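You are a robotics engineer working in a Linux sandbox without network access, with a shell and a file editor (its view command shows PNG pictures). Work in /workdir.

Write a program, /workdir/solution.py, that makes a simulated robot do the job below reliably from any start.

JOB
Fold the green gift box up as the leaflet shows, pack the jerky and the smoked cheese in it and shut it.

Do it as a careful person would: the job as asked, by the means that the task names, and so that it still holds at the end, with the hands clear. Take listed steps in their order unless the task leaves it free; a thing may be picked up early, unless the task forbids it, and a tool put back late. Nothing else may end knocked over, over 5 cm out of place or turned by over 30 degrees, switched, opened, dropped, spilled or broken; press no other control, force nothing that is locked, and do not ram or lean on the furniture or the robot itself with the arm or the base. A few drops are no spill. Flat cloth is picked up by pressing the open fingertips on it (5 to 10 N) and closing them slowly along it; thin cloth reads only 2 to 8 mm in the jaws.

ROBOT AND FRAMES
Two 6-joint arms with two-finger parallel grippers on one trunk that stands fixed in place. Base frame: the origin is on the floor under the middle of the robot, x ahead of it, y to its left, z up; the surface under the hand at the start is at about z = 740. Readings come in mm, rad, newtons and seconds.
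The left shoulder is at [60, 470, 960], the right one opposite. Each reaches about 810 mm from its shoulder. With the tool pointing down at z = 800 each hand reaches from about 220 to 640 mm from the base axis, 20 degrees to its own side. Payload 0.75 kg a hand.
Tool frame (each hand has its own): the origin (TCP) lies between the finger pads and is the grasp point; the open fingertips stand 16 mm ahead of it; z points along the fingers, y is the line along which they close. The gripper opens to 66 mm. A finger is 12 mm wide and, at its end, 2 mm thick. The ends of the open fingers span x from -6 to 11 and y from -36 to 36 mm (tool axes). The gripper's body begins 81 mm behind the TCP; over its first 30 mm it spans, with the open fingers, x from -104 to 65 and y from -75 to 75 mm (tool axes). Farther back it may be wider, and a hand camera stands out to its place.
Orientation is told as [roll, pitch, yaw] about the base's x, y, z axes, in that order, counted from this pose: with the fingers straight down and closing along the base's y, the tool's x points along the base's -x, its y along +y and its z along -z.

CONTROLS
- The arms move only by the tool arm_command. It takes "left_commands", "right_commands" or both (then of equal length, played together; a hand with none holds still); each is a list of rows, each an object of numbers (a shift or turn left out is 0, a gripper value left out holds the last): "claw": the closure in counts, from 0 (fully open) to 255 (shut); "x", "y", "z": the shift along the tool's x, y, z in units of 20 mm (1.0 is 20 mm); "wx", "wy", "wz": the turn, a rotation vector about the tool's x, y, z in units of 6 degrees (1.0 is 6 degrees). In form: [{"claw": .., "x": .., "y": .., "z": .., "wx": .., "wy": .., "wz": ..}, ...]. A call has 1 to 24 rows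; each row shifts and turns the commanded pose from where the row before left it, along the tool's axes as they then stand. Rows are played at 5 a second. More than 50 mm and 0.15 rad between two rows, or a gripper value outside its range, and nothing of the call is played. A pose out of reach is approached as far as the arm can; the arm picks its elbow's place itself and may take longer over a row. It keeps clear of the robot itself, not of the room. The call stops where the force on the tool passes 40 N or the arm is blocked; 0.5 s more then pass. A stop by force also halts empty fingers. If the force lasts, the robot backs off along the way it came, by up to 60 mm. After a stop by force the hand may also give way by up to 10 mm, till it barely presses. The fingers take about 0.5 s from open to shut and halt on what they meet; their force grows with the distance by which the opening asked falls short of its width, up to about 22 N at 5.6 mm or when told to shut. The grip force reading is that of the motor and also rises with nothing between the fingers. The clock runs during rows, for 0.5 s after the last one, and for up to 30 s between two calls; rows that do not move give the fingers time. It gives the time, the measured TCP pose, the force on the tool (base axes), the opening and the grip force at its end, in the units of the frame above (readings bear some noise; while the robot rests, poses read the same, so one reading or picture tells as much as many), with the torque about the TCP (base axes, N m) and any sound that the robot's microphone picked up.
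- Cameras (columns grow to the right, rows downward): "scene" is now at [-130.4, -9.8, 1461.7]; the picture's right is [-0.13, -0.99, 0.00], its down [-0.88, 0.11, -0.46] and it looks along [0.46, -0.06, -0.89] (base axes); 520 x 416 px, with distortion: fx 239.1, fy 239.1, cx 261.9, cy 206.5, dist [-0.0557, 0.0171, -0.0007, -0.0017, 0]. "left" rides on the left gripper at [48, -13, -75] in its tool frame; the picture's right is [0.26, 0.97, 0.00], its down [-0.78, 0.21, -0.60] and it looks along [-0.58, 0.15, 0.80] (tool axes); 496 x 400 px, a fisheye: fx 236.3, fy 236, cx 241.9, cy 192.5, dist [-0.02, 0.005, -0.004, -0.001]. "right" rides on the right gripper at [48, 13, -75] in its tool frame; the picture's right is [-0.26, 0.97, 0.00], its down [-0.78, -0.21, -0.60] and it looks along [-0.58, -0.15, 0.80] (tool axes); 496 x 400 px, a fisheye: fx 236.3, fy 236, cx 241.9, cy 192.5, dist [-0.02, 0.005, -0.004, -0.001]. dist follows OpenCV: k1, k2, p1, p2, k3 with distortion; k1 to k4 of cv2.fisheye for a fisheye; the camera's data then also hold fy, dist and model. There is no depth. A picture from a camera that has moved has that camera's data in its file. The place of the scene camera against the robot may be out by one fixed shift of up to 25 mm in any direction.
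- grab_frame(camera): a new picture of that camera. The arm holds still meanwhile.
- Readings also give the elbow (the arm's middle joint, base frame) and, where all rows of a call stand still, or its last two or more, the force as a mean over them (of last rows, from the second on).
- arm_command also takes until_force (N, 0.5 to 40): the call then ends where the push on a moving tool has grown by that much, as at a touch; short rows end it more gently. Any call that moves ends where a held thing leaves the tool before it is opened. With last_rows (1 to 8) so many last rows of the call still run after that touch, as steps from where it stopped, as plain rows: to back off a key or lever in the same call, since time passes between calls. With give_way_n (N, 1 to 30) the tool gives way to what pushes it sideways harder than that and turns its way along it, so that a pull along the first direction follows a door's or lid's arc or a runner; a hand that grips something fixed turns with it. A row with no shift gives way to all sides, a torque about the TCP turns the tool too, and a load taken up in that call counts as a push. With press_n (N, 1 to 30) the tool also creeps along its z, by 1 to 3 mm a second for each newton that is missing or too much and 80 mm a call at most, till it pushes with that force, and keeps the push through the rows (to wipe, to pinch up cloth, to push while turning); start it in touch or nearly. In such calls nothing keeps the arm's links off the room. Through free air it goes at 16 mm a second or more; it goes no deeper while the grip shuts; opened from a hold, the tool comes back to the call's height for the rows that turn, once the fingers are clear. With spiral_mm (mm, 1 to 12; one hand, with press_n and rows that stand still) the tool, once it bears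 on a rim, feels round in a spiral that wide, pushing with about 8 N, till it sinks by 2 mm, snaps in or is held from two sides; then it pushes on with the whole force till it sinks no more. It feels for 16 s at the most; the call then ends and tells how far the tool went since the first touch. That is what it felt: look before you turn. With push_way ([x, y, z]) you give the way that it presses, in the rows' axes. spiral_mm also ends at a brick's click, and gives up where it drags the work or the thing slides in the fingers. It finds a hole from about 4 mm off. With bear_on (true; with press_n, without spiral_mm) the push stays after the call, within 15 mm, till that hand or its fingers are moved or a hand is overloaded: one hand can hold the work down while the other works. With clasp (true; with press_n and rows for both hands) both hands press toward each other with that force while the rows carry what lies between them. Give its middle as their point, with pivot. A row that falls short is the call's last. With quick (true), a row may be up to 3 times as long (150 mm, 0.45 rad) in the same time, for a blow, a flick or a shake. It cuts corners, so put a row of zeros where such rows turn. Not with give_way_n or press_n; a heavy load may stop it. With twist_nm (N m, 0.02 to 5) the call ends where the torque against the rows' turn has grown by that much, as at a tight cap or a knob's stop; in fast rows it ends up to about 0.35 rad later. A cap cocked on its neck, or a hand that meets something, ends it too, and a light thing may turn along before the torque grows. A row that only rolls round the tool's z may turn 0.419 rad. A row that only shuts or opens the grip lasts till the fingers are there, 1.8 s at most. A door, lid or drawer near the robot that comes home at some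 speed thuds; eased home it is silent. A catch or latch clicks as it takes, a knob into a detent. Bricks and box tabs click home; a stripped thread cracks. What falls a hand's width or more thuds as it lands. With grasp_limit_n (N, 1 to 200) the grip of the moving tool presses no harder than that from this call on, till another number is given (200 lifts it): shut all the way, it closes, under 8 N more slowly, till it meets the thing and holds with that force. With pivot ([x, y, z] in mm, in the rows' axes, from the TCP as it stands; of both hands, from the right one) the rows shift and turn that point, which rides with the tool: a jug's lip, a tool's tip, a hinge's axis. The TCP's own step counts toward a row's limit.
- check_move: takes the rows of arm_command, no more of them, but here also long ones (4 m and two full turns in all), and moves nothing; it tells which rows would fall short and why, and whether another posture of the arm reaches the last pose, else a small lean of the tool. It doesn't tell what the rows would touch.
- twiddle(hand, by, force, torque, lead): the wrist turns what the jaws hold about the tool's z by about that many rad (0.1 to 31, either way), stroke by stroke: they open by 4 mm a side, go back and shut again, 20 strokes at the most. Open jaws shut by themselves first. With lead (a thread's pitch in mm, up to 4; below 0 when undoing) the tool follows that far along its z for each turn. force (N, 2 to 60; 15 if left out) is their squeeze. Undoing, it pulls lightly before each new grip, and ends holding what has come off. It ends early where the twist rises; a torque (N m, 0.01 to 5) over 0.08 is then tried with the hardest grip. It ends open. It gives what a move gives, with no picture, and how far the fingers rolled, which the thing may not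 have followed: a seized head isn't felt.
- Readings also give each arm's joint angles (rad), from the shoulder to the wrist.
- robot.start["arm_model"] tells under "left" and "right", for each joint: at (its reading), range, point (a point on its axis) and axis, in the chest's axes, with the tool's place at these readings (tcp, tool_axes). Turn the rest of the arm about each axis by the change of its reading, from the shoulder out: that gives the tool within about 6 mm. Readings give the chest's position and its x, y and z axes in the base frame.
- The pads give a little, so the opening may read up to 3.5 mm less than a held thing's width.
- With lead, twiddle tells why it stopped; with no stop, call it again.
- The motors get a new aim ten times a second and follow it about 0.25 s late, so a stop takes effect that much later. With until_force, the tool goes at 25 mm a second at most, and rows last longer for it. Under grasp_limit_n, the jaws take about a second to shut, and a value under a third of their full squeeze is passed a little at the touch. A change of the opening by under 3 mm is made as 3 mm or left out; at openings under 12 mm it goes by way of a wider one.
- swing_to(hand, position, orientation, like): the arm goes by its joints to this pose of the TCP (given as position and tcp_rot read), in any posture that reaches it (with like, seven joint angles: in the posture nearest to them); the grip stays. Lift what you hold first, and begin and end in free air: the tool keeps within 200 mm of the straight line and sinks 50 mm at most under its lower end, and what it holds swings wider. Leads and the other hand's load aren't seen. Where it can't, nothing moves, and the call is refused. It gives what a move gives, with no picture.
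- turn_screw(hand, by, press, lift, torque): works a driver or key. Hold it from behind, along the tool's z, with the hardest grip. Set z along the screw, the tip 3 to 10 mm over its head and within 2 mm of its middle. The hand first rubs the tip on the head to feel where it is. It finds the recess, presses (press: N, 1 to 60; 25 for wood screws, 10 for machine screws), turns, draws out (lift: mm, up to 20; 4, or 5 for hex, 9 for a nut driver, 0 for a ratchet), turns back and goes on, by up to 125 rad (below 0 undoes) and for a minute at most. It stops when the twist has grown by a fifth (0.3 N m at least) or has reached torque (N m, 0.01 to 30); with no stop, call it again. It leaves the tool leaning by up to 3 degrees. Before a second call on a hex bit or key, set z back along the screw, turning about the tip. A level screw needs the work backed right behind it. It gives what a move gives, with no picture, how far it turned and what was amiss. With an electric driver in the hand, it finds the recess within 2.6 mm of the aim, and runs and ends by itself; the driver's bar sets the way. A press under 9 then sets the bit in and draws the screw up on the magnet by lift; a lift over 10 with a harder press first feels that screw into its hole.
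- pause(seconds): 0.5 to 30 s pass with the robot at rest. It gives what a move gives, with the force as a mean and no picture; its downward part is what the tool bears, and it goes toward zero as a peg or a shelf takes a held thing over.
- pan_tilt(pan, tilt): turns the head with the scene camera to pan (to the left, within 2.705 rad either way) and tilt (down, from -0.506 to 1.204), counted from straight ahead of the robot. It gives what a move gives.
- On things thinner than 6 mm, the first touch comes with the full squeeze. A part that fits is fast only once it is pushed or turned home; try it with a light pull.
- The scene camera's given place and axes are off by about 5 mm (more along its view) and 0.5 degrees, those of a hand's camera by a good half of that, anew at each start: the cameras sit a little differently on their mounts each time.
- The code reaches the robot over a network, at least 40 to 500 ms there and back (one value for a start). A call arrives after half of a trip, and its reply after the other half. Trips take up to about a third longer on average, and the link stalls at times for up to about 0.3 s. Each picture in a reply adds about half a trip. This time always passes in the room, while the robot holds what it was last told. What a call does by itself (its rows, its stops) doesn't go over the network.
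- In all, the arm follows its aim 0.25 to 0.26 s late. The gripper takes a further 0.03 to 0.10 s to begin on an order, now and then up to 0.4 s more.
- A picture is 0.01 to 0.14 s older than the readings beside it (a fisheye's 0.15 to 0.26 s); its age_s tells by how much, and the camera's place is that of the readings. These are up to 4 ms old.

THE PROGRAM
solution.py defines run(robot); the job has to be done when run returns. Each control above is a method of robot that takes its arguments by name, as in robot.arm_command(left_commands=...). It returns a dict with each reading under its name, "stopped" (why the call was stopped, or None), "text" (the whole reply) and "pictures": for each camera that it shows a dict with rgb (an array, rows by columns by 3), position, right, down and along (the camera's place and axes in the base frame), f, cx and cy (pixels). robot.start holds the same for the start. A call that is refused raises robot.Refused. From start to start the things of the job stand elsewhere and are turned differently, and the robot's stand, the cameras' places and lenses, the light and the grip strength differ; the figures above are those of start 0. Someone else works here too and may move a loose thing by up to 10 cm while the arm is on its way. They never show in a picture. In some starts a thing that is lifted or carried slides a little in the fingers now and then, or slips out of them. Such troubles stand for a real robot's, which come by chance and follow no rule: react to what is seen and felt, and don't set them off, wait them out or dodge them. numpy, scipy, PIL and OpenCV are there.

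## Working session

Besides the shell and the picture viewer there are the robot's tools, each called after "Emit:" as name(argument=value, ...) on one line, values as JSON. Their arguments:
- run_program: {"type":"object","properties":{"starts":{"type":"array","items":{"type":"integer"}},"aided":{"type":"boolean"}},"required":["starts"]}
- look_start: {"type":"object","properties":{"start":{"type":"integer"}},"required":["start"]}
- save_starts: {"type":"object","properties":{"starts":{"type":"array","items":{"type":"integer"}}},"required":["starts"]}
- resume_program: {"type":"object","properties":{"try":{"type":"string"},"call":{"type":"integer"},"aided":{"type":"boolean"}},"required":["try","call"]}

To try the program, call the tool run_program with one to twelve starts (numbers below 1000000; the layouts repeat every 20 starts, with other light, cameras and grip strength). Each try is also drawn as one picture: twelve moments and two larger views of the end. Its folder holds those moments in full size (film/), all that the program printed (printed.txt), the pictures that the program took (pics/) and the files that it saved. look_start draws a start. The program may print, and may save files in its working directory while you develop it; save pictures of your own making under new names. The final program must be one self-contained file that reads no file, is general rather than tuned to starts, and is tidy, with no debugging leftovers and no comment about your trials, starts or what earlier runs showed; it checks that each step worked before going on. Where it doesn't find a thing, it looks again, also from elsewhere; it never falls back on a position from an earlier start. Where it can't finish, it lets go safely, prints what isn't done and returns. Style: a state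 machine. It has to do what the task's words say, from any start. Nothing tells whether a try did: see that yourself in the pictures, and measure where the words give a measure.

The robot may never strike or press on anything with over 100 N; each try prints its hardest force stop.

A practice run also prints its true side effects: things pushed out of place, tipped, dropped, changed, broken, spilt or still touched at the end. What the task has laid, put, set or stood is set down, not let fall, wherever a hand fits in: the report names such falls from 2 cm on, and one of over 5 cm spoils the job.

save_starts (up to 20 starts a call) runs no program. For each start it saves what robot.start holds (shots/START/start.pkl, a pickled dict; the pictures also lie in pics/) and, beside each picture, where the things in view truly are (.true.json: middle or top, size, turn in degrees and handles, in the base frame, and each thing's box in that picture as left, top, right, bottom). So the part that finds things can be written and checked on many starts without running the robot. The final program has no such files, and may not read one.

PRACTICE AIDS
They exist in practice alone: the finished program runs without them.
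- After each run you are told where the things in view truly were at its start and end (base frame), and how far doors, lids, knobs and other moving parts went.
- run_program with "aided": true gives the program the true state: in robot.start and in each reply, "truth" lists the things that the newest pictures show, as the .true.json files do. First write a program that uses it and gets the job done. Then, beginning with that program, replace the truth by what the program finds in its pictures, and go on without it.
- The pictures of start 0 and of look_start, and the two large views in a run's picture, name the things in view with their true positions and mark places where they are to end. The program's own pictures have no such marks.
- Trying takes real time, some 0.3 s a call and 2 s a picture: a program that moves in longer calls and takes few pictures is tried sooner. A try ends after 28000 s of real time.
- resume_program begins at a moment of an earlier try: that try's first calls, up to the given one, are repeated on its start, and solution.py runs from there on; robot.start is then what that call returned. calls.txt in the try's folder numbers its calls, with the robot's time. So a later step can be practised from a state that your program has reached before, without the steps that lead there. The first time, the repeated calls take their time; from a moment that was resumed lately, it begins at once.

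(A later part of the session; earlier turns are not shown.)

```bash
cd /workdir; sed -n 471,910p dev/parts/4_job.py
```

```text
        rig.pause(2)
        for hinge, angle in (("front", 36), ("top", 3), ("inner", 48)):
            self.box.expect(hinge, angle, 3)
        if right.opening < 1:
            raise Trouble("the inner wall slipped out of the fingers")
        rig.go(right, [holding(52, 92, reach=27), holding(34, 88, reach=27)], 16, wait=0)
        rig.open(right, 27)
        rig.lift(right, 40)

    def roll_front(self):
        """Rolls the inner wall over the ears into the box and squeezes the double wall shut."""
        rig, right, u = self.rig, self.right, 64
        if not self.left.pressing:
            return ("crease_front",)

        def behind(v, z, lean, gap, force=NO_FORCE):
            return over_front(u, v, z, lean, gap, force, finger=1)

        def spanning(front, top, inner, lean, force, reach=36, pitch=0):
            point, normal = on_inner_wall(front, top, inner, reach), rising(270 - front)
            gap = (1.5 - (point - FRONT_HINGE * V - 1.5 * Z) @ normal) / -(leaning(-90, lean, V)[:, 1] @ normal)
            return over_front(u, *point[1:], lean, min(gap, OPEN), force, pitch, finger=1)

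        rig.travel(right, behind(-165, 108, 35, 40), wait=0, grasp_limit_n=10)
        rig.go(right, [behind(-160, 80, 50, 46), behind(-150, 68, 55, 46)], 20)
        rig.go(right, [behind(-132, 70, 55, 46), behind(-105, 77, 55, 46, V), spanning(65, 4, 74, 54, 1.5 * V - Z),
                       spanning(76, 5, 76, 46, 1.5 * V - 2 * Z), spanning(85, 8, 80, 35, V - 3 * Z)], 8)
        for hinge, angle in (("front", 52), ("top", 25), ("inner", 72)):
            self.box.expect(hinge, angle, 8)
        rig.go(right, [spanning(*folds, V - 7 * Z, 38, pitch) for *folds, pitch in (
            (88, 10, 102, 26, -1), (89, 12, 120, 18, -2), (90, 26, 124, 10, -5), (90, 44, 122, 4, -7))], 6)
        for limit in (12, 200, 200):
            rig.go(right, [astride_front(u, 20, 0, 4, -8)], wait=4, grasp_limit_n=limit)
            if 5 < right.opening < 13:
                return
            rig.go(right, [over_front(u, -85, 18, 0, min(right.opening + 8, 40), -8 * Z, -8)], wait=3)
        raise Trouble("the front wall does not close between the fingers")

    def latch_front(self):
        """Presses the wall's top down till the tabs click, while the right hand keeps the wall shut."""
        rig, left, right, clicks = self.rig, self.left, self.right, self.rig.clicks
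        if not left.pressing:
            return ("crease_front",)
        floor, aside = rig.here(left), Way(vec(-70, 50, 105), leaning(180, 2, -U))

        def on_top(z, force=0):
            return Way(vec(-72, -76, z), aside.axes, -force * Z, 0)

        def caging(gap, force):
            return astride_front(64, 20, gap, force, -8)

        rig.lift(left, 80)
        rig.go(right, [caging(0, 0)], grasp_limit_n=10)
        rig.travel(left, aside, wait=0)
        rig.go(left, [shifted(on_top(80), -10 * U), on_top(70)])
        rig.go(left, [on_top(60)], 4)
        left.pressing = True
        rig.go_both([on_top(58.5, 12), on_top(57, 20)], [caging(0, 3)])
        for force, gap in ((26, 13), (28, 13), (30, 16), (31, 20)):
            rig.go(left, [on_top(56, force)], wait=2)
            rig.go(right, [caging(gap, 4)], wait=3)
            if rig.clicks > clicks:
                rig.pause(3)
                break
            rig.go(right, [caging(0, 2)], wait=4)
        rig.lift(left, 35)
        rig.go(left, [aside], wait=0)
        if rig.clicks == clicks:
            rig.travel(left, shifted(floor, 87 * Z), wait=0)
            rig.press(left, floor, 24)
            rig.open(right, 40)
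            raise Trouble("the tabs did not click")
        for hinge, angle in (("front", 90), ("top", 86), ("inner", 94)):
            self.box.expect(hinge, angle, 1)
        for su in (FAR, NEAR):
            for hinge in (("side", su), ("ear", su, FRONT)):
                self.box.expect(hinge, 89.5, 1)
        rig.go(left, [shifted(aside, vec(20, 70, 50))], wait=0)
        self.release_front()

    # ---- the back wall and the lid

    def clamp_front(self, down=14):
        """Holds the box by the middle of its front wall and presses it on the table."""
        rig, right = self.rig, self.right
        if not 5 < right.opening < 13:
            rig.travel(right, astride_front(10, 80, 36), wait=0)
            rig.go(right, [astride_front(10, 18, 36)])
            if not 5 < rig.grip(right) < 13:
                raise Trouble("the front wall is not between the fingers")
        rig.go(right, [astride_front(10, 18 - down / 7, 0, down)])

    def release_front(self):
        self.rig.open(self.right, 24)
        self.rig.lift(self.right, 80)

    def look_at_lid(self, unsure=("back",)):
        self.approach(self.left, Way(vec(-60, 250, 230), facing(-40), gap=OPEN), unsure)

    def hold_box_at(self, y, x=None):
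        """Looks at the box and has the right hand hold it square at its place."""
        x = x or self.work_x
        self.look_at_lid()
        if not self.is_at(x, y):
            self.clamp_front(0)
            self.carry_by_front(x, y)
            self.look_at_lid()
        self.clamp_front()

    def raise_back(self):
        """Tips the box to get a finger under the lid, and lifts the back wall upright by it."""
        rig, left, right = self.rig, self.left, self.right
        self.hold_box_at(45)

        def under(back, lid, elevation):
            return by_finger(on_lid(back, lid, 285) - 1.5 * rising(elevation + 90), from_behind(elevation), OPEN, 1)

        rig.travel(left, Way(vec(0, 375, 125), from_behind(25), gap=OPEN), wait=0)
        tilt = np.clip(15 - 0.6 * self.box.angle("back"), 0, 15)
        rig.go(right, [astride_front(10, 18, 0, 5, tilt=tilt)], angle=0.06, wait=2)
        rig.go(left, [Way(vec(0, 345, 100), from_behind(25)), Way(vec(0, 285, 85), from_behind(25))])
        rig.go(right, [astride_front(10, 18, 0, 5), astride_front(10, 16, 0, 14)], angle=0.06)
        rig.go(left, [under(*pose) for pose in (
            (12, 6, 35), (25, 14, 50), (40, 18, 62), (58, 18, 70), (72, 18, 76), (86, 18, 80))], 25)
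        rig.pause(2)
        rig.go(left, [under(*pose) for pose in ((65, 10, 68), (45, 4, 55), (36, 0, 42))], 25, wait=0)
        rig.go(left, [shifted(rig.here(left), 70 * rising(45))], wait=0)
        self.box.expect("back", 38)
        self.box.expect("lid", 0, 2)
        self.look_at_lid(["back", "lid"])
        if self.box.angle("back") < 28:
            raise Trouble("the back wall has not stayed up")

    def fold_wing(self, su, top=156, slant=33):
        """Turns a wing in two grips; the second is slanted to keep the fingers off the lid."""
        rig, left, wing = self.rig, self.left, ("wing", su)
        self.hold_box_at(45, max(self.work_x, 358) if su == NEAR else self.work_x)
        back, lid, start = self.box.angle("back"), self.box.angle("lid"), self.box.angle(wing)
        along, normal = rising(back + lid), rising(back + lid + 90)

        def holding(angle, slanted=0, off=0, gap=None):
            out = cos(angle) * su * U + sin(angle) * normal
            wrist = cos(slanted * slant) * along + sin(slanted * slant) * out
            point = on_lid(back, lid, 245 + 3 * slanted) + su * WING_HINGE * U + (35 - 2 * slanted) * out
            return Way(point + off * wrist, tool(-wrist, np.cross(out, along)), gap=gap)

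        def pinch():
            if rig.grip(left) < 1:
                raise Trouble("a wing is not between the fingers")

        rig.travel(left, holding(start, off=100, gap=40), wait=0)
        rig.go(left, [holding(start)])
        if start < 70:
            pinch()
            rig.go(left, [holding(a) for a in [*np.arange(start + 8, 88, 8), 88, 80, 72]], angle=0.142, wait=0)
            start = 72
            self.box.expect(wing, 45, 15)
        rig.go(left, [holding(start, gap=14), holding(start), holding(start, 1)], angle=0.142, wait=0)
        pinch()
        rig.go(left, [holding(a, 1) for a in np.linspace(start, top, 12)[1:]], angle=0.142)
        rig.pause(4)
        rig.go(left, [holding(a, 1) for a in np.linspace(top, 90, 9)[1:]], angle=0.142, wait=0)
        rig.open(left, 24)
        rig.go(left, [holding(90, 1, 50), shifted(holding(90, 1, 50), 50 * along)], wait=0)
        self.box.expect(wing, 86)
        self.box.expect("flap", -15, 10)
        self.box.expect("back", back, 2)
        self.look_at_lid([wing])
        if self.box.angle(wing) < 75:
            raise Trouble(f"a wing stands at only {self.box.angle(wing):.0f} degrees")

    def fold_flap(self, top=122, low=18):
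        rig, left = self.rig, self.left
        self.hold_box_at(45)
        back, lid, start = self.box.angle("back"), self.box.angle("lid"), max(self.box.angle("flap"), -12)

        def holding(back_wall, angle, off=0, gap=None):
            slope = back_wall + lid + angle
            return Way(on_lid(back_wall, lid, FLAP_HINGE) + (14 + off) * rising(slope), from_behind(slope), gap=gap)

        rig.travel(left, holding(back, start, 70, 50), wait=0)
        rig.go(left, [holding(back, start)])
        if rig.grip(left) < 1:
            raise Trouble("the flap is not between the fingers")
        rig.go(left, [holding(np.interp(a, [start, start + 85], [back, low]), a)
                      for a in np.linspace(start, top, 18)[1:]], angle=0.142)
        rig.pause(3)
        rig.go(left, [holding(np.interp(a, [68, top], [back, low]), a) for a in np.linspace(top, 68, 7)[1:]],
               angle=0.142, wait=0)
        rig.open(left, 24)
        rig.go(left, [holding(back, 68, 50)], wait=0)
        self.box.expect("flap", 68)
        self.box.expect("back", 33)
        self.look_at_lid(["back", "flap"])
        if self.box.angle("flap") < 45:
            raise Trouble("the flap has not stayed up")
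        self.carry_by_front(self.work_x, -5)
        self.release_front()
        self.rest(left)

    # ---- the food

    def grasp_axes(self, place, leans=((0, 0), (0, 10), (15, 0), (30, 0), (30, 10), (42, 0), (42, 12))):
        """The most upright tool axes with which the right hand can take a pack at x, y, yaw."""
        point = vec(*place[:2], TABLE + 7)
        inward = unit((self.right.chain.points[0] - point) * [1, 1, 0])
        along = heading(place[2]) * np.sign(heading(place[2]) @ inward)
        across = np.cross(Z, along)
        for pitch, roll in leans:
            for sign in (1, -1):
                axes = turn(along, sign * roll) @ turn(across, pitch) @ tool(-Z, -across)
                if self.can_hold(point, axes):
                    return axes
        return None

    def can_hold(self, point, axes):
        """Whether the right hand has room and reach to spare for a pose in the base frame."""
        outward = unit((point - self.right.chain.points[0]) * [1, 1, 0])
        body = point + np.array([(x, y, -97) for x in (-104, 65) for y in (-75, 75)]) @ axes.T
        return (np.all((body[:, 0] > PLATE_EDGE + 35) | (body[:, 2] > PLATE_TOP + 35))
                and self.right.joints(point + 25 * outward, axes) is not None)

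    def search_table(self, name):
        """Finds a pack on the table with the scene camera, or else with the right hand's."""
        rig, corners = self.rig, ((220, -480), (700, 120))
        self.rest(self.right)
        score, place = self.box.find_pack(rig.picture("scene"), name, *corners)
        for way in (Way(vec(320, -280, 260), facing(30)), Way(vec(400, -150, 260), facing(-60))):
            if score < 0.27:
                rig.use(vec(0, 0, 0))
                rig.travel(self.right, way)
                rig.pause(0.5)
                score, place = self.box.find_pack(rig.picture("right"), name, *corners)
        if score < 0.27:
            raise Trouble(f"the {name} is not to be seen")
        return place

    def close_look(self, name, place):
        """Looks at a pack from close by and at a slant, against the glare of its film."""
        rig, right, best = self.rig, self.right, (0.27, None)
        rig.use(vec(0, 0, 0))
        for swing in (0, 60, -60):
            inward = unit((right.chain.points[0] - vec(*place[:2], 0)) * [1, 1, 0])
            azimuth = np.degrees(np.arctan2(-inward[1], -inward[0])) + swing
            spot = vec(*place[:2], 75) - 70 * heading(azimuth)
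            spot += inward * max(0, np.linalg.norm((spot - right.chain.points[0])[:2]) - 560)
            rig.travel(right, Way(np.maximum(spot, [260, -450, 0]), facing(azimuth), gap=OPEN))
            rig.pause(0.5)
            found = self.box.find_pack(rig.picture("right"), name, place[:2] - 120, place[:2] + 120)
            if found[0] > best[0] and np.linalg.norm(found[1][:2] - place[:2]) > 25:
                place, best = found[1], found
                continue
            best = max(best, found, key=lambda f: f[0])
            if best[0] > 0.55:
                break
        if best[1] is None:
            raise Trouble(f"the {name} is not where it was")
        return best[1]

    def pick(self, name, place, axes):
        rig, right = self.rig, self.right
        rig.use(vec(0, 0, 0))
        way = Way(vec(*place[:2], 7 + abs(axes[2, 1]) * 25), axes, gap=OPEN)
        rig.travel(right, shifted(way, 60 * Z), wait=0)
        rig.go(right, [shifted(way, 25 * Z), way], 20, wait=2)
        if abs(rig.grip(right, 6, wait=7) - PACKS[name].width) > 5:
            raise Trouble(f"the {name} is not between the fingers")
        rig.go(right, [shifted(way, 32 * Z)._replace(gap=0)], 15, wait=0, carrying=True)
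        return way.point[2]

    def put(self, name, way):
        """Lowers the held pack onto what is under a way and lets it go."""
        rig, right, width = self.rig, self.right, PACKS[name].width
        if right.opening < width - 6:
            raise Trouble(f"the {name} has slipped out of the fingers")
        rig.go(right, [shifted(way, 18 * Z)], 20, wait=0, carrying=True)
        rig.go(right, [way._replace(force=-2 * Z)], 6, carrying=True)
        rig.open(right, width + 9)
        rig.lift(right, 85)

    def in_the_way(self, name, place):
        """Whether a pack lies where the box or the hands will have to go."""
        x, y, _ = footprint(PACKS[name], place, 5, 5).T
        dx = x - self.work_x
        return np.any((y > -220) & (dx > -80) & (dx < 75) | (y > -165) & (abs(dx) < 100)
                      | (y > -125) & (abs(dx) < 130) | (y > -40) & (dx < 190))

    def set_aside(self, name, place):
        """Moves a pack to the nearest bare spot where it is out of the way and easy to take."""
        rig, pack = self.rig, PACKS[name]
        self.rest(self.right)
        view = rig.picture("scene")
        bare = view.woody & (view.light > -0.4) & (view.yellow < 0.14)
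        place = self.close_look(name, place)
        axes, camera = self.grasp_axes(place), self.box.camera(view, self.box.x)[:2]
        if axes is None:
            raise Trouble(f"the {name} is out of reach")
        spots = [vec(x, y, place[2] + twist) for x in range(300, 521, 15) for y in range(-400, -159, 15)
                 for twist in (0, 45, -45)]
        for spot in sorted(spots, key=lambda s: np.linalg.norm(s - place)):
            points = footprint(pack, spot, 12, 30)
            off = (points - vec(*place[:2], 0)) @ turn(Z, place[2])
            own = np.all(np.abs(off[:, :2]) < vec(pack.length, pack.width) / 2 + 16, 1)
            free = own | (view.sample(bare, view.project(points + TABLE * Z, *camera)) > 0.5)
            turned = turn(Z, spot[2] - place[2]) @ axes
            if (free.all() and not self.in_the_way(name, spot + [0, 8, 0])
                    and self.can_hold(vec(*spot[:2], TABLE + 7), turned)
                    and self.grasp_axes(spot, [(0, 0)]) is not None):
                way = Way(vec(*spot[:2], self.pick(name, place, axes) + 0.5), turned)
                rig.travel(self.right, shifted(way, 32 * Z), wait=0, carrying=True)
                self.put(name, way)
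                return spot
        raise Trouble(f"there is no bare spot for the {name}")

    def make_room(self):
        for name in PACKS:
            place = self.search_table(name)
            if self.in_the_way(name, place):
                self.set_aside(name, place)
        self.rest(self.right)

    def look_inside(self):
        """Looks into the open box with the right hand and tells where each pack lies in it."""
        rig = self.rig
        rig.use(self.box.pose)
        self.approach(self.right, Way(vec(0, -115, 130), facing(90, -90, -5), gap=OPEN), ["back"])
        view, middle, inside = self.rig.last_view, self.box.pose[:2], {}
        for name in PACKS:
            score, place = self.box.find_pack(view, name, middle - 70, middle + 70)
            if score > 0.2:
                inside[name] = place
        return inside

    def lies_well(self, name, place):
        """Whether a pack in the box leaves room for the wings and the flap."""
        u, v, _ = ((footprint(PACKS[name], place) - vec(*self.box.pose[:2], 0)) @ turn(Z, self.box.pose[2])).T
        return np.abs(u).max() < 75 and -64 < v.min() and v.max() < 80

    def pack(self, name):
        rig, right = self.rig, self.right
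        place = self.look_inside().get(name)
        if place is None:
            place = self.search_table(name)
            if self.grasp_axes(place, [(0, 0)]) is None:
                place = self.set_aside(name, place)
            place = self.close_look(name, place)
        elif self.lies_well(name, place):
            return
        axes = self.grasp_axes(place, [(0, 0)])
        if axes is None:
            raise Trouble(f"the {name} is out of reach")
        height = self.pick(name, place, axes)
        rig.use(self.box.pose)
        way, here = Way(vec(PACKS[name].slot, 6, height + CARD + 0.5), tool(-Z, -U)), rig.here(right)
        if here.point[1] < -175:
            rig.travel(right, Way(vec(here.point[0], -175, here.point[2]), here.axes), wait=0, carrying=True)
        rig.go(right, [shifted(rig.here(right), 40 * Z)], wait=0, carrying=True)
        rig.travel(right, shifted(way, 68 * Z), carrying=True)
        self.put(name, way)
        place = self.look_inside().get(name)
        if place is None or not self.lies_well(name, place):
            raise Trouble(f"the {name} does not lie as it should in the box")

    # ---- shutting the box

    def shut_lid(self):
        """The left hand brings the lid over, the right one backs the box and then tucks the flap in."""
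        rig, left, right = self.rig, self.left, self.right
        self.hold_box_at(-5)

        def bearing(ajar, reach, elevation):
            return against_lid(ajar, reach, elevation, 3 * rising(270 - ajar))

        def tucking(ajar, flap, off=0, force=0):
            slope = 180 - ajar + flap
            point = on_lid(90, 90 - ajar, FLAP_HINGE) + 25 * rising(slope) - (2.5 + off) * rising(slope + 90)
            return over_front(*point, 58, 0, force * rising(slope + 90), 4)

        def backing(z, lean, gap, force=0):
            return over_front(10, -83.5, z, lean, gap, force * V, 4)

        rig.travel(left, behind_lid(320, 150, 30), wait=0)
        rig.go(left, [behind_lid(280, 88, 25), behind_lid(215, 82, 25)])
        rig.go(left, [behind_lid(165, 100, 30), behind_lid(125, 118, 38),
                      against_lid(90, 68, 45), against_lid(84, 65, 46, -V)], 15)
        rig.go(right, [astride_front(10, 18, 0), backing(22, 0, 18), backing(38, 0, 18, 2), backing(39, 15, 20, 2),
                       backing(40, 32, 24, 3), backing(42, 48, 26, 3)], wait=0)
        rig.go(left, [bearing(74, 62, 48), bearing(64, 59, 50), bearing(56, 57, 52)], 8)
        rig.go(left, [bearing(48, 55, 54), bearing(44, 54, 55)], 5)
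        rig.go(right, [over_front(10, -92, 52, 50, 26, pitch=4), over_front(0, -125, 75, 58, 0, pitch=4)], wait=0)
        rig.go(left, [bearing(36, 53, 55), bearing(28, 52, 55), bearing(22, 52, 55)], 5)
        rig.go(right, [tucking(22, 60, 22), tucking(22, 66)], 10)
        rig.go_both([against_lid(22, 52, 55, -3 * Z - push * V) for push in (2, 4)],
                    [tucking(22, 85, 0, 3), tucking(22, 102, 0, 4), tucking(22, 116, 0, 5)], 5, wait=2)
        rig.go_both([against_lid(ajar, 52, 55, -4 * Z - 4 * V) for ajar in (19, 16, 13)],
                    [tucking(ajar, 94 + ajar, 0, 5) for ajar in (19, 16, 13)], 10, wait=2)
        rig.go_both([against_lid(13, 52, 55, -4 * Z)], [tucking(13, 100, 5), tucking(13, 100, 35)], 12)
        rig.go(left, [against_lid(7, 52, 55, -4 * Z)], wait=2)
        self.box.expect("back", 90, 1)
        self.box.expect("lid", 85, 4)
        self.box.expect("flap", 92, 2)
        for su in (FAR, NEAR):
            self.box.expect(("wing", su), 88, 1)
            self.box.expect(("ear", su, BACK), 89.5, 1)

    def press_lid(self):
        """Presses the lid and the front wall's top down flush, and sees that they stay so."""
        rig, right, axes = self.rig, self.right, leaning(-90, 30, V)
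        rig.travel(right, Way(vec(0, -100, 120), axes, gap=0), wait=0)
        rig.go(right, [Way(vec(0, -58, 105), axes), Way(vec(0, -60, 70), axes, -2 * Z)])
        rig.lift(self.left, 60)
        self.rest(self.left)
        aim = 64
        for _ in range(5):
            rig.go(right, [Way(vec(0, -60, aim), axes, -4 * Z)], 4, wait=3)
            proud = rig.felt(right)[2] - 56.5
            if proud < 1:
                break
            aim -= min(0.8 * proud + 0.5, 5)
        rig.lift(right, 50)
        self.box.expect("lid", 90, 3)
        self.look_at_shut_box()
        on_wall = Way(vec(0, -77, 56), tool(-Z, -U), gap=0)
        rig.travel(right, shifted(on_wall, 40 * Z), wait=0)
        rig.press(right, on_wall, 24)
        rig.pause(3)
        rig.lift(right, 50)
        self.look_at_shut_box()
        self.rest(right)

    def look_at_shut_box(self):
        self.approach(self.right, Way(vec(0, -200, 130), facing(90, -90, 10), gap=OPEN), ["lid"])
        if self.box.angle("lid") < 85:
            raise Trouble("the lid is not down")


def run(robot):
    Job(robot).run()
```

```bash
cd /workdir; cat dev/dry2.py; echo -----; cat dev/wrap.py; echo -----; cat dev/build.py; echo ----; cat dev/tv.py; echo ----; cat dev/ed.py; echo; cat dev/lg.sh
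```

```text
"""kinematic dry run of dev/prog.py: python3 dev/dry2.py <layout> [leaflet x] ; reports reach and clearances"""
import sys,pickle,json,glob,inspect; sys.path.insert(0,'/workdir/dev')
import prog; from prog import *; from clear import clear
np.set_printoptions(precision=0,suppress=True,linewidth=200)
s=int(sys.argv[1]); st=pickle.load(open(f'/workdir/shots/{s}/start.pkl','rb')); T={}
for f in glob.glob(f'/workdir/shots/{s}/pics/*.true.json'):
    for t in json.load(open(f))['things']: T[t['name']]=vec(*t.get('centre',[0,0])[:2],t.get('yaw',0))
def where():
    fr=inspect.currentframe(); out=[]
    while fr:
        if type(fr.f_locals.get('self')).__name__=='Job' and fr.f_code.co_name!='run': out.append(f'{fr.f_code.co_name}:{fr.f_lineno}')
        fr=fr.f_back
    return out
class R: start=st; Refused=KeyError
job=Job(R); rig=job.rig; S=dict(rows=0,n=0,pics=0,W={},held=None)
_row=Arm.row
def row(a,step=None):
    c=a.commanded[0]; r=_row(a,step); W=S['W']
    def low(k,v): W[k]=min(W.get(k,999),v)
    c,PA,PB=clear(*[(*x.tip(x.aim),x.gap) for x in rig.arms]); P=PA if a is job.left else PB
    low('hands',c); low('table',P[:144,2].min()-740); low('plate',np.hypot(np.maximum(P[:,0]-165,0),np.maximum(P[:,2]-820,0)).min())
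    L=job.leaflet or 480; m=(P[:,1]>-100)&(P[:,2]<1010)
    if m.any(): low('leaflet',(L+(P[m,2]-740)*0.3-P[m,0]).min())
    for n in PACKS:
        if n!=S['held'] and not any(k in ' '.join(where()) for k in ('pack','set_aside','shut_lid','press_lid')):
            from clear import dist; low('food',dist(footprint(PACKS[n],T[n])+vec(0,0,762),*a.tip(a.aim),a.gap))
    low('limit',np.degrees(np.minimum(a.aim-a.chain.limits[:,0],a.chain.limits[:,1]-a.aim).min()))
    low('lagging',8-np.linalg.norm(a.commanded[0]-a.chain.forward(a.aim+a.lag(a.aim,a.sliding)+a.yielding(a.push))[0]))
    fr=inspect.currentframe(); names=[]
    while fr: names.append(fr.f_code.co_name); fr=fr.f_back
    if 'travel' in names:
        e=job.box; pts=np.vstack([RIMS[n][0]@r_.T+t for n,(r_,t) in e.placed(e.x).items()])
        from clear import dist; low('box',dist(pts,*a.tip(a.aim),a.gap))
    return r
Arm.row=row
LIM=dict(hands=12,table=10,plate=30,leaflet=5,limit=2,lagging=0,box=8,food=6)
def call(self,control,**kw):
    S['n']+=1; w=where(); fn=' '.join(w)
    if control=='arm_command': S['rows']+=max(len(v) for k,v in kw.items() if k.endswith('commands'))+2.5
    if control=='pause': S['rows']+=5*kw['seconds']
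    for a in self.arms:
        a.q=a.aim.copy(); a.opening=a.gap
        if a.gap<1: a.opening=55 if 'lever_up' in fn else 2 if a is job.left or 'crease_front' in fn else PACKS[S['held']].width if ('pack' in fn or 'set_aside' in fn) and S['held'] else 8 if job.box.angle('front')>20 else 0
    if 'latch_front' in fn and job.left.push[2]<-25: self.clicks+=2
    bad={k:round(v) for k,v in S['W'].items() if v<LIM[k]}; S['W']={}
    if bad: print(S['n'],' '.join(w[:3]),bad)
    return dict(stopped=None)
Rig.call=call
class FV: woody=light=yellow=1; light=0; yellow=0; sample=staticmethod(lambda im,p:np.all([np.linalg.norm(p[:,None,:2]-footprint(PACKS[n],T[n])[None,:,:2],axis=2).min(1)>6 for n in PACKS],0)*1.0); project=staticmethod(lambda p,*a:p)
def pic(self,c): S['pics']+=1; self.last_view=FV; return FV
Rig.picture=pic; Estimate.camera=lambda *a:(0,0,0)
def obs(self,v,unsure=(),anywhere=False,held=False):
    if anywhere: self.x[self.POSE]=T['green gift box']
    return True
Estimate.observe=obs; Estimate.touched=lambda *a:None
Estimate.find_pack=lambda s_,v,n,lo,hi:(0.8,T[n]) if np.all(T[n][:2]>lo) and np.all(T[n][:2]<hi) else (0,None)
Job.find_leaflet=lambda s_:float(sys.argv[2]) if len(sys.argv)>2 else 600
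_pick,_put=Job.pick,Job.put
def pick(s_,n,*a): S['held']=n; return _pick(s_,n,*a)
def put(s_,n,way):
    _put(s_,n,way); p,ax=rig.to_base(way); old=T[n]; T[n]=vec(*p[:2],np.degrees(np.arctan2(ax[1,1],ax[0,1]))+90); S['held']=None; print('   put',n,old,'->',T[n])
Job.pick,Job.put=pick,put
job.run(); print('calls',S['n'],'seconds',S['rows']/5,'pictures',S['pics'])
-----


# ======================= development wrapper (not part of the final program)
import pickle, inspect, time, os, traceback
np.set_printoptions(precision=1, suppress=True, linewidth=250)
RESUME, UNTIL = None, None
TN = {'front': 'front wall', 'top': 'wall top', 'inner': 'inner wall', 'back': 'back wall', 'lid': 'lid', 'flap': 'lid flap'}
SN = {'front': 'F', 'top': 'T', 'inner': 'I', 'back': 'B', 'lid': 'Lid', 'flap': 'Fl'}
for _su, _n in ((FAR, 'right'), (NEAR, 'left')):
    TN['side', _su] = _n + ' side'; TN['wing', _su] = _n + ' lid wing'; SN['side', _su] = _n[0].upper() + 's'; SN['wing', _su] = _n[0].upper() + 'w'
    for _sv, _m in ((FRONT, 'front'), (BACK, 'back')):
        TN['ear', _su, _sv] = f'{_n} {_m} ear'; SN['ear', _su, _sv] = _n[0].upper() + _m[0].upper() + 'e'
D = dict(n=0, T={}, seen=[], clock=0, last={}, rig=None)
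def LOG(*a):
    with open('log.txt', 'a') as f: print(*a, file=f)
def where():
    fr = inspect.currentframe(); out = []
    while fr:
        if type(fr.f_locals.get('self')).__name__ == 'Job' and fr.f_code.co_name != 'run': out.append(f'{fr.f_code.co_name}:{fr.f_lineno}')
        fr = fr.f_back
    return out[0] if out else '-'
def tang(h):
    t = D['T'].get('green gift box ' + TN[h]); return t['now'] if t else None
def tbox():
    b = D['T'].get('green gift box'); return vec(*b['centre'][:2], b['yaw']) if b else None
def I(v): return '[' + ' '.join(f'{x:.0f}' for x in v).replace('-0 ', '0 ') + ']'
_call = Rig.call
def call(self, control, **kw):
    r = _call(self, control, **kw); D['n'] += 1; D['clock'] = r.get('clock', D['clock']); D['rig'] = self
    for t in r.get('truth', []): D['T'][t['name']] = t
    if 'truth' in r: D['seen'] = [t['name'] for t in r['truth']]
    if control in ('arm_command', 'swing_to'):
        t = f"{D['n']:3d} {where()}"
        for a in self.arms:
            if a.name + '_commands' in kw:
                p = self.felt(a); t += f" {a.name[0]}{I(p)} e{I(p - self.here(a).point)} F{I(self.rotation.T @ vec(*r[a.name + '_ft_force']))} o{a.opening:.0f}"
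                if not a.push.any() and p[2] > 70 and a.opening > 20:
                    with open('flog.txt', 'a') as f: print(a.name, *a.sliding.round(2), *((a.chain.inverse(*a.commanded, a.q)[0] - a.q) * 1000).round(1), *(a.lag(a.aim, a.sliding) * 1000).round(1), *a.q.round(3), file=f)
        b = tbox()
        if b is not None:
            tb = D['T']['green gift box']
            t += f" box{I(np.r_[(self.rotation.T @ (vec(*tb['centre']) - self.origin)), b[2] - np.degrees(np.arctan2(self.rotation[1, 0], self.rotation[0, 0])), tb['tilt']])}"
            for h in HINGES:
                v = tang(h)
                if v is not None and abs(v - D['last'].get(h, 0)) > 2.5: t += f' {SN[h]}={v:.0f}'; D['last'][h] = v
        extra = [l for l in r['text'].splitlines() if not re.match(r'(clock|left_|right_|chest|head|left joints|right joints|truth|stops so far)', l)]
        LOG(t, *[e[:200] for e in extra])
    return r
Rig.call = call
_picture = Rig.picture
def picture(self, camera):
    got = {}
    v0 = Estimate.view
    def view(s, cam, pic, q=None): got.update(cam=cam, pic=pic, q=q); return v0(s, cam, pic, q)
    Estimate.view = view
    try: v = _picture(self, camera)
    finally: Estimate.view = v0
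    v.got = got; dump(v, ()); return v
def dump(v, unsure, x=None, P=None):
    e = D['rig'].estimate
    pickle.dump(dict(v.got, x=e.x.copy(), P=e.spread.copy(), unsure=unsure, T=dict(D['T']), seen=D['seen'], where=where(), chains={h: c.__dict__ for h, c in e.chains.items()}, mounts=e.mounts), open(f"look_{D['n']:03d}.pkl", 'wb'))
Rig.picture = picture
_observe = Estimate.observe
def observe(self, view, unsure=(), anywhere=False):
    dump(view, unsure); t0 = time.process_time(); ok = _observe(self, view, unsure, anywhere); dt = time.process_time() - t0
    f = self.fit(view, self.x, self.spread, self.x, 0.05); b = tbox()
    t = f"{D['n']:3d} LOOK {view.camera} {ok} n{f.matched} s{f.share:.2f} {dt:.1f}s pose{self.pose}" + (f' err{self.pose - b}' if b is not None else '')
    for h in HINGES:
        v = tang(h)
        if h in unsure or (v is not None and abs(v - self.angle(h)) > 3): t += f' {SN[h]}={self.angle(h):.0f}~{self.doubt(h):.0f}' + (f'/{v:.0f}' + ('' if 'green gift box ' + TN[h] in D['seen'] else '?') if v is not None else '')
    LOG(t); return ok
Estimate.observe = observe
_find = Estimate.find_pack
def find_pack(self, view, name, low, high):
    s, p = _find(self, view, name, low, high); t = D['T'].get(name)
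    LOG(f"{D['n']:3d} PACK {view.camera} {name} {s:.2f} {p}", (f"err{p[:2] - t['centre'][:2]} {(p[2] - t['yaw'] + 90) % 180 - 90:.0f}" if t and p is not None else '')); return s, p
Estimate.find_pack = find_pack
def save(job, state):
    e = job.box
    d = dict(state=state, D={k: v for k, v in D.items() if k != 'rig'}, job={k: v for k, v in job.__dict__.items() if k not in ('rig', 'box', 'left', 'right')},
             est={k: v for k, v in e.__dict__.items() if k != 'chains'}, chains={h: c.__dict__ for h, c in e.chains.items()},
             rig={k: v for k, v in job.rig.__dict__.items() if k not in ('robot', 'estimate', 'arms', 'last_view', 'last_moved')},
             arms=[{k: v for k, v in a.__dict__.items() if k not in ('estimate', 'chain')} for a in job.rig.arms])
    pickle.dump(d, open(f"state_{D['n']}.pkl", 'wb'))
def load(robot, path):
    d = pickle.load(open(path, 'rb'))
    def make(c, dd, **kw): o = c.__new__(c); o.__dict__.update(dd, **kw); return o
    e = make(Estimate, d['est'], chains={h: make(Chain, c) for h, c in d['chains'].items()})
    arms = [make(Arm, a, estimate=e, chain=e.chains[a['name']]) for a in d['arms']]
    rig = make(Rig, d['rig'], robot=robot, estimate=e, arms=arms, last_view=None, last_moved=None); D.update(d['D'], rig=rig)
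    return make(Job, d['job'], rig=rig, box=e, left=arms[0], right=arms[1]), d['state']
class Enough(BaseException): pass
def wrap(name):
    f = getattr(Job, name)
    def g(self, *a):
        save(self, (name, *a)); LOG(f"=== {name} {a} call {D['n']} t={D['clock']:.0f}")
        if UNTIL == name: raise Enough
        try: return f(self, *a)
        except Trouble as t: LOG('!!! TROUBLE', t); print('@', D['n'], end=' '); raise
    setattr(Job, name, g)
for _n in {s[0] for s in Job.STATES}: wrap(_n)
def run(robot):
    try:
        if RESUME: job, state = load(robot, RESUME); job.run(state)
        else: Job(robot).run()
    except Enough: print('enough')
    except Exception: print(traceback.format_exc()[-700:]); LOG(traceback.format_exc())
    LOG('=== END', D['n'], D['clock'], ' '.join(f'{SN[h]}={tang(h):.0f}' for h in HINGES if tang(h) is not None))
-----
import sys,glob
src=''.join(open(f).read() for f in sorted(glob.glob('/workdir/dev/parts/*.py')))
open('/workdir/dev/prog.py','w').write(src)
a=dict(x.split('=') for x in sys.argv[1:] if '=' in x)
if 'final' not in sys.argv:
    r=None
    if 'resume' in a: d,c=a['resume'].split('@'); r=sorted(glob.glob(f'/workdir/runs/{d}*'))[0]+f'/state_{c}.pkl'; open(r).close(); print(r)
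    src+=open('/workdir/dev/wrap.py').read().replace('RESUME, UNTIL = None, None',f"RESUME, UNTIL = {r!r}, {a.get('until')!r}")
open('/workdir/solution.py','w').write(src)
----
import sys,time; sys.path.insert(0,'/workdir/dev')
from lk import *
TN = {'front': 'front wall', 'top': 'wall top', 'inner': 'inner wall', 'back': 'back wall', 'lid': 'lid', 'flap': 'lid flap'}
for su,n in ((1,'right'),(-1,'left')):
    TN['side',su]=n+' side'; TN['wing',su]=n+' lid wing'
    for sv,m in ((-1,'front'),(1,'back')): TN['ear',su,sv]=f'{n} {m} ear'
def test(run,n,unsure=None,pre=None,show=(),**kw):
    e,v,d=load(run,n); u=d['unsure'] if unsure is None else unsure
    if pre: pre(e)
    b=d['T']['green gift box']; tb=vec(*b['centre'][:2],b['yaw']); e0=e.pose-tb; t=time.time(); ok=e.observe(v,u,**kw); t=time.time()-t
    f=e.fit(v,e.x,e.spread,e.x,0.05)
    print(run,n,d['where'],ok,f'n{f.matched} s{f.share:.2f} {t:.1f}s',e0,'->',e.pose-tb,*[f"{h}={e.angle(h):.0f}~{e.doubt(h):.0f}/{d['T']['green gift box '+TN[h]]['now']:.0f}" for h in [*u,*show]])
    return e,v,d
def truth_x(e,d,x=None):
    x=e.x.copy() if x is None else x.copy()
    for h in HINGES:
        t=d['T'].get('green gift box '+TN[h])
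        if t: x[e.index(h)]=t['now']
    return x
----
import glob
def rep(old,new,n=1):
    hits=[f for f in glob.glob('/workdir/dev/parts/*.py')+['/workdir/dev/wrap.py'] if old in open(f).read()]
    assert len(hits)==1,(hits,old[:70]); s=open(hits[0]).read(); assert n==0 or s.count(old)==n,(s.count(old),old[:70])
    open(hits[0],'w').write(s.replace(old,new))
def method(name,new,file='4_job'):
    """replace a whole def (by name) with new text"""
    import re
    p=f'/workdir/dev/parts/{file}.py'; s=open(p).read(); m=re.search(rf'^( {{0,4}})def {name}\(',s,re.M); ind=len(m.group(1))
    e=re.compile(rf'\n\n+(?= {{0,{ind}}}\S)').search(s,m.end()); end=e.start() if e else len(s.rstrip())
    open(p,'w').write(s[:m.start()]+new.strip('\n')+s[end:])

#!/bin/bash
# lg.sh run from to : log lines by call number
f=$(ls -d /workdir/runs/$1*|head -1)/log.txt
awk -v a=$2 -v b=$3 '{n=$1+0; if($1=="==="||$1=="!!!"){if(on)print}else{on=(n>=a&&n<=b); if(on)print}}' $f | sed -E 's/ pose\[[^]]*\]//; s/ [0-9.]+s err/ err/; s/ +/ /g; s/; the commanded.*//; s/-0([] ])/0\1/g; s/\(the readings.*//' | cut -c1-${4:-170}
```

```bash
cd /workdir; sed -i 's/return dict(stopped=None)$/return dict(stopped=None,text="")/' dev/dry2.py; python3 dev/build.py; (python3 dev/dry2.py 3 504 > /tmp/d3.txt 2>&1 &) ; python3 dev/dry2.py 8 640 > /tmp/d8.txt 2>&1; sleep 3; cat /tmp/d3.txt; echo; cat /tmp/d8.txt; nproc; cat dev/lk.py
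```

```text
244 get_under_inner_wall:1270 crease_front:1287 {'food': 0}
245 get_under_inner_wall:1271 crease_front:1287 {'food': 0}
263 latch_front:1351 {'hands': 11}
   put smoked cheese [ 609. -287.  -98.] -> [ 510. -280.  262.]
   put smoked cheese [ 510. -280.  262.] -> [399.   1. 270.]
   put jerky [ 332. -260.  179.] -> [338.   1. 270.]
The box is folded, packed and shut.
calls 436 seconds 725.8 pictures 59
2
import sys,pickle,glob; sys.path.insert(0,'/workdir/dev')
from prog import *
np.set_printoptions(precision=1,suppress=True,linewidth=220)
def load(run,n):
    d=pickle.load(open(sorted(glob.glob(f'/workdir/runs/{run}*'))[0]+f'/look_{int(n):03d}.pkl','rb'))
    def make(c,dd): o=c.__new__(c); o.__dict__.update(dd); return o
    e=make(Estimate,dict(x=d['x'].copy(),spread=d['P'].copy(),mounts=d['mounts'],chains={h:make(Chain,c) for h,c in d['chains'].items()}))
    return e,e.view(d['cam'],d['pic'],d['q']),d
def overlay(e,v,d,x=None,sc=1.5,flip=True):
    x=e.x if x is None else x
    im=cv2.resize((255*(d['pic']['rgb'][...,::-1]/255.)**0.75).astype(np.uint8),None,fx=sc,fy=sc,interpolation=cv2.INTER_CUBIC)
    o=e.outline(v,x)
    for p in v.edges: cv2.circle(im,tuple(np.round((p+.5)*sc-.5).astype(int).tolist()),0,(255,0,0),-1)
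    for p in o.pixels: cv2.circle(im,tuple(np.round((p+.5)*sc-.5).astype(int).tolist()),1,(0,0,255),-1)
    return im[::-1,::-1].copy() if flip and d['cam']!='scene' else im
if __name__=='__main__':
    ims=[]
    for a in sys.argv[1:]:
        r,n=a.split('@'); e,v,d=load(r,n); ok=e.observe(v,d['unsure']); print(a,d['where'],ok,e.pose,e.x[e.FOLDS].round())
        im=cv2.resize(overlay(e,v,d),(620,500),interpolation=cv2.INTER_AREA); cv2.putText(im,a,(5,20),0,.6,(0,0,255),2); ims.append(im)
    c=min(len(ims),2) if len(ims)==4 else min(len(ims),3)
    while len(ims)%c: ims.append(ims[0]*0)
    cv2.imwrite('/workdir/v.png',np.vstack([np.hstack(ims[i:i+c]) for i in range(0,len(ims),c)]))
```

```bash
cd /workdir; ls -d runs/05*; dev/lg.sh 052_start20 505 545 | head -50
```

```text
runs/050_start10
runs/050_start3
runs/050_start9
runs/051_start0
runs/051_start1
runs/051_start11
runs/051_start8
runs/052_start20
runs/052_start21
runs/052_start23
runs/052_start28
505 shut_lid:1659 l[-4 72 85] e[-4 -6 2] F[-4 7 4] o66 box[-4 4 1 0 0] Lid=38
506 shut_lid:1660 l[-4 68 77] e[-4 -4 3] F[-3 7 5] o66 box[-4 4 1 0 0] Lid=48
507 shut_lid:1661 r[-1 -127 77] e[-1 -2 2] F[5 3 -5] o0 box[-4 4 1 0 0]
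508 shut_lid:1662 l[-4 58 58] e[-4 -3 1] F[-5 6 6] o66 box[-4 4 1 0 0] Lid=69
509 shut_lid:1663 r[0 -81 95] e[0 -1 -1] F[-4 -5 4] o0 box[-4 4 1 0 0]
510 shut_lid:1664 l[-4 57 58] e[-4 -5 1] F[-2 7 4] o66 r[-8 -56 87] e[-8 5 0] F[-4 -10 4] o0 box[-4 2 1 0 0] Fl=122
511 shut_lid:1666 l[-3 55 52] e[-3 -3 3] F[-4 11 9] o66 r[-11 -60 67] e[-11 8 3] F[2 1 4] o0 box[-4 1 1 0 0] Lid=74 Fl=118
512 shut_lid:1668 l[-4 56 48] e[-4 -2 -1] F[-4 4 6] o66 r[-2 -107 66] e[-2 -1 0] F[6 4 -7] o0 box[-4 1 1 0 0] Lid=80 Fl=95
513 shut_lid:1669 l[-4 57 43] e[-4 -1 -2] F[-4 5 6] o66 box[-4 1 1 0 0] Lid=88 Fl=91
=== press_lid () call 513 t=959
514 press_lid:1680 r[-4 -102 119] e[-4 -2 -1] F[4 3 -4] o0 box[-4 1 1 0 0]
515 press_lid:1681 r[-3 -63 67] e[-3 -3 -3] F[1 1 6] o0 box[-4 1 1 0 0]
516 press_lid:1682 l[-2 56 42] e[-2 -2 -2] F[-5 5 2] o66 box[-4 0 2 0 0]
517 press_lid:1682 l[-1 53 108] e[-1 -5 4] F[2 -1 -5] o66 box[-4 -2 1 0 0]
518 press_lid:1685 r[-3 -64 56] e[-3 -4 -7] F[-1 -1 4] o0 box[-4 -2 1 0 0] Lid=92 Fl=88 Rs=89
519 press_lid:1690 r[-2 -63 57] e[-2 -3 -6] F[1 1 0] o0 box[-4 -2 1 0 0]
520 press_lid:1690 r[-1 -61 111] e[-1 -1 -2] F[-1 -1 -5] o0 box[-4 -2 1 0 0]
521 look:931 r[0 -200 130] e[0 0 0] F[7 6 -2] o66 box[-4 -2 1 0 0]
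523 LOOK right False n64 s0.32 err[ 4.4 2. -0.1] T=86~1/76 I=94~1/103 Lid=90~8/92 Fl=92~2/88
524 LOOK scene False n0 s0.00 err[ 4.4 2. -0.1] T=86~1/76 I=94~1/103 Lid=90~8/92 Fl=92~2/88
!!! TROUBLE the box is not to be seen
525 draw_back:914 r[-1 -201 130] e[-1 -1 0] F[4 6 -1] o66 box[-4 -2 1 0 0]
526 draw_back:916 r[-1 -211 186] e[-1 -1 -3] F[-1 0 -4] o66 box[-4 -2 1 0 0]
527 let_go:903 box[-4 -2 1 0 0]
528 rest:924 r[310 -320 199] e[0 0 -1] F[7 5 1] o66 box[337 -6 1 0 0]
529 draw_back:914 l[-1 51 113] e[-1 -6 8] F[1 -2 -4] o66 box[-4 -2 1 0 0]
530 draw_back:916 l[0 91 153] e[0 -1 0] F[6 -6 -4] o66 box[-4 -2 1 0 0]
531 let_go:903 box[-4 -2 1 0 0]
532 rest:924 l[290 420 219] e[0 0 -1] F[7 -2 0] o66 box[337 -6 1 0 0]
=== press_lid () call 532 t=988
533 press_lid:1680 r[-4 -102 118] e[-4 -2 -2] F[-5 -6 1] o0 box[-4 -2 1 0 0]
534 press_lid:1681 r[-1 -63 68] e[-1 -3 -2] F[1 2 4] o0 box[-4 -2 1 0 0]
535 press_lid:1682 l[-53 425 279] e[-1 1 -1] F[0 -2 -3] o66 box[-4 -2 1 0 0]
536 press_lid:1685 r[-4 -65 57] e[-4 -5 -6] F[0 0 4] o0 box[-4 -2 1 0 0]
537 press_lid:1685 r[-4 -65 56] e[-4 -5 -6] F[-2 -1 5] o0 box[-4 -2 1 0 0]
538 press_lid:1690 r[-2 -65 56] e[-2 -5 -6] F[-4 -5 1] o0 box[-4 -2 1 0 0]
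539 press_lid:1690 r[0 -63 112] e[0 -3 0] F[-2 -1 -5] o0 box[-4 -2 1 0 0]
540 look:931 r[0 -200 130] e[0 0 0] F[7 6 -1] o66 box[-4 -2 1 0 0]
542 LOOK right False n70 s0.34 err[ 4.4 2. -0.1] T=86~1/76 I=94~1/103 Lid=90~8/92 Fl=92~2/88
543 LOOK scene False n0 s0.00 err[ 4.4 2. -0.1] T=86~1/76 I=94~1/103 Lid=90~8/92 Fl=92~2/88
!!! TROUBLE the box is not to be seen
544 draw_back:914 r[0 -201 130] e[0 -1 0] F[5 5 -2] o66 box[-4 -2 1 0 0]
545 draw_back:916 r[0 -213 189] e[0 -2 0] F[0 0 -5] o66 box[-4 -2 1 0 0]
```

```bash
cd /workdir; cat /tmp/d3.txt; python3 dev/lk.py 052_start20@523 052_start20@524 052_start21@515 2>&1 | tail -5; ls runs/052_start21/look_5* | head
```

```text
   put smoked cheese [ 438. -240.  173.] -> [ 435. -265.  173.]
   put jerky [ 313. -262.  -88.] -> [ 315. -295.  -88.]
208 carry_by_side:1069 bring_to:1088 fold_ears:1228 {'plate': 28}
215 fold_ears:1231 {'plate': 25}
216 fold_ears:1231 {'plate': 25}
217 fold_ears:1231 {'plate': 25}
237 fold_ears:1236 {'plate': 25}
238 fold_ears:1236 {'plate': 28}
244 carry_by_side:1062 bring_to:1088 fold_ears:1228 {'plate': 28}
254 fold_ears:1231 {'leaflet': 5}
255 fold_ears:1231 {'leaflet': 0}
256 fold_ears:1231 {'leaflet': 0}
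275 fold_ears:1236 {'leaflet': 0}
286 carry_by_side:1069 bring_to:1088 hold_floor:1245 {'plate': 28}
298 get_under_inner_wall:1270 crease_front:1287 {'food': 0}
299 get_under_inner_wall:1271 crease_front:1287 {'food': 0}
317 latch_front:1351 {'hands': 10}
356 fold_wing:1449 {'plate': 25}
357 fold_wing:1451 {'plate': 25}
   put smoked cheese [ 435. -265.  173.] -> [363.   1. 270.]
   put jerky [ 315. -295.  -88.] -> [302.   1. 270.]
The box is folded, packed and shut.
calls 488 seconds 794.4 pictures 67
                            ~~~~^^^^^
  File "/workdir/dev/lk.py", line 5, in load
    d=pickle.load(open(sorted(glob.glob(f'/workdir/runs/{run}*'))[0]+f'/look_{int(n):03d}.pkl','rb'))
                  ~~~~^^^^^^^^^^^^^^^^^^^^^^^^^^^^^^^^^^^^^^^^^^^^^^^^^^^^^^^^^^^^^^^^^^^^^^^^^^^^^^
FileNotFoundError: [Errno 2] No such file or directory: '/workdir/runs/052_start21/look_515.pkl'
runs/052_start21/look_517.pkl
runs/052_start21/look_518.pkl
runs/052_start21/look_536.pkl
runs/052_start21/look_537.pkl
runs/052_start21/look_553.pkl
runs/052_start21/look_554.pkl
runs/052_start21/look_570.pkl
runs/052_start21/look_571.pkl
```

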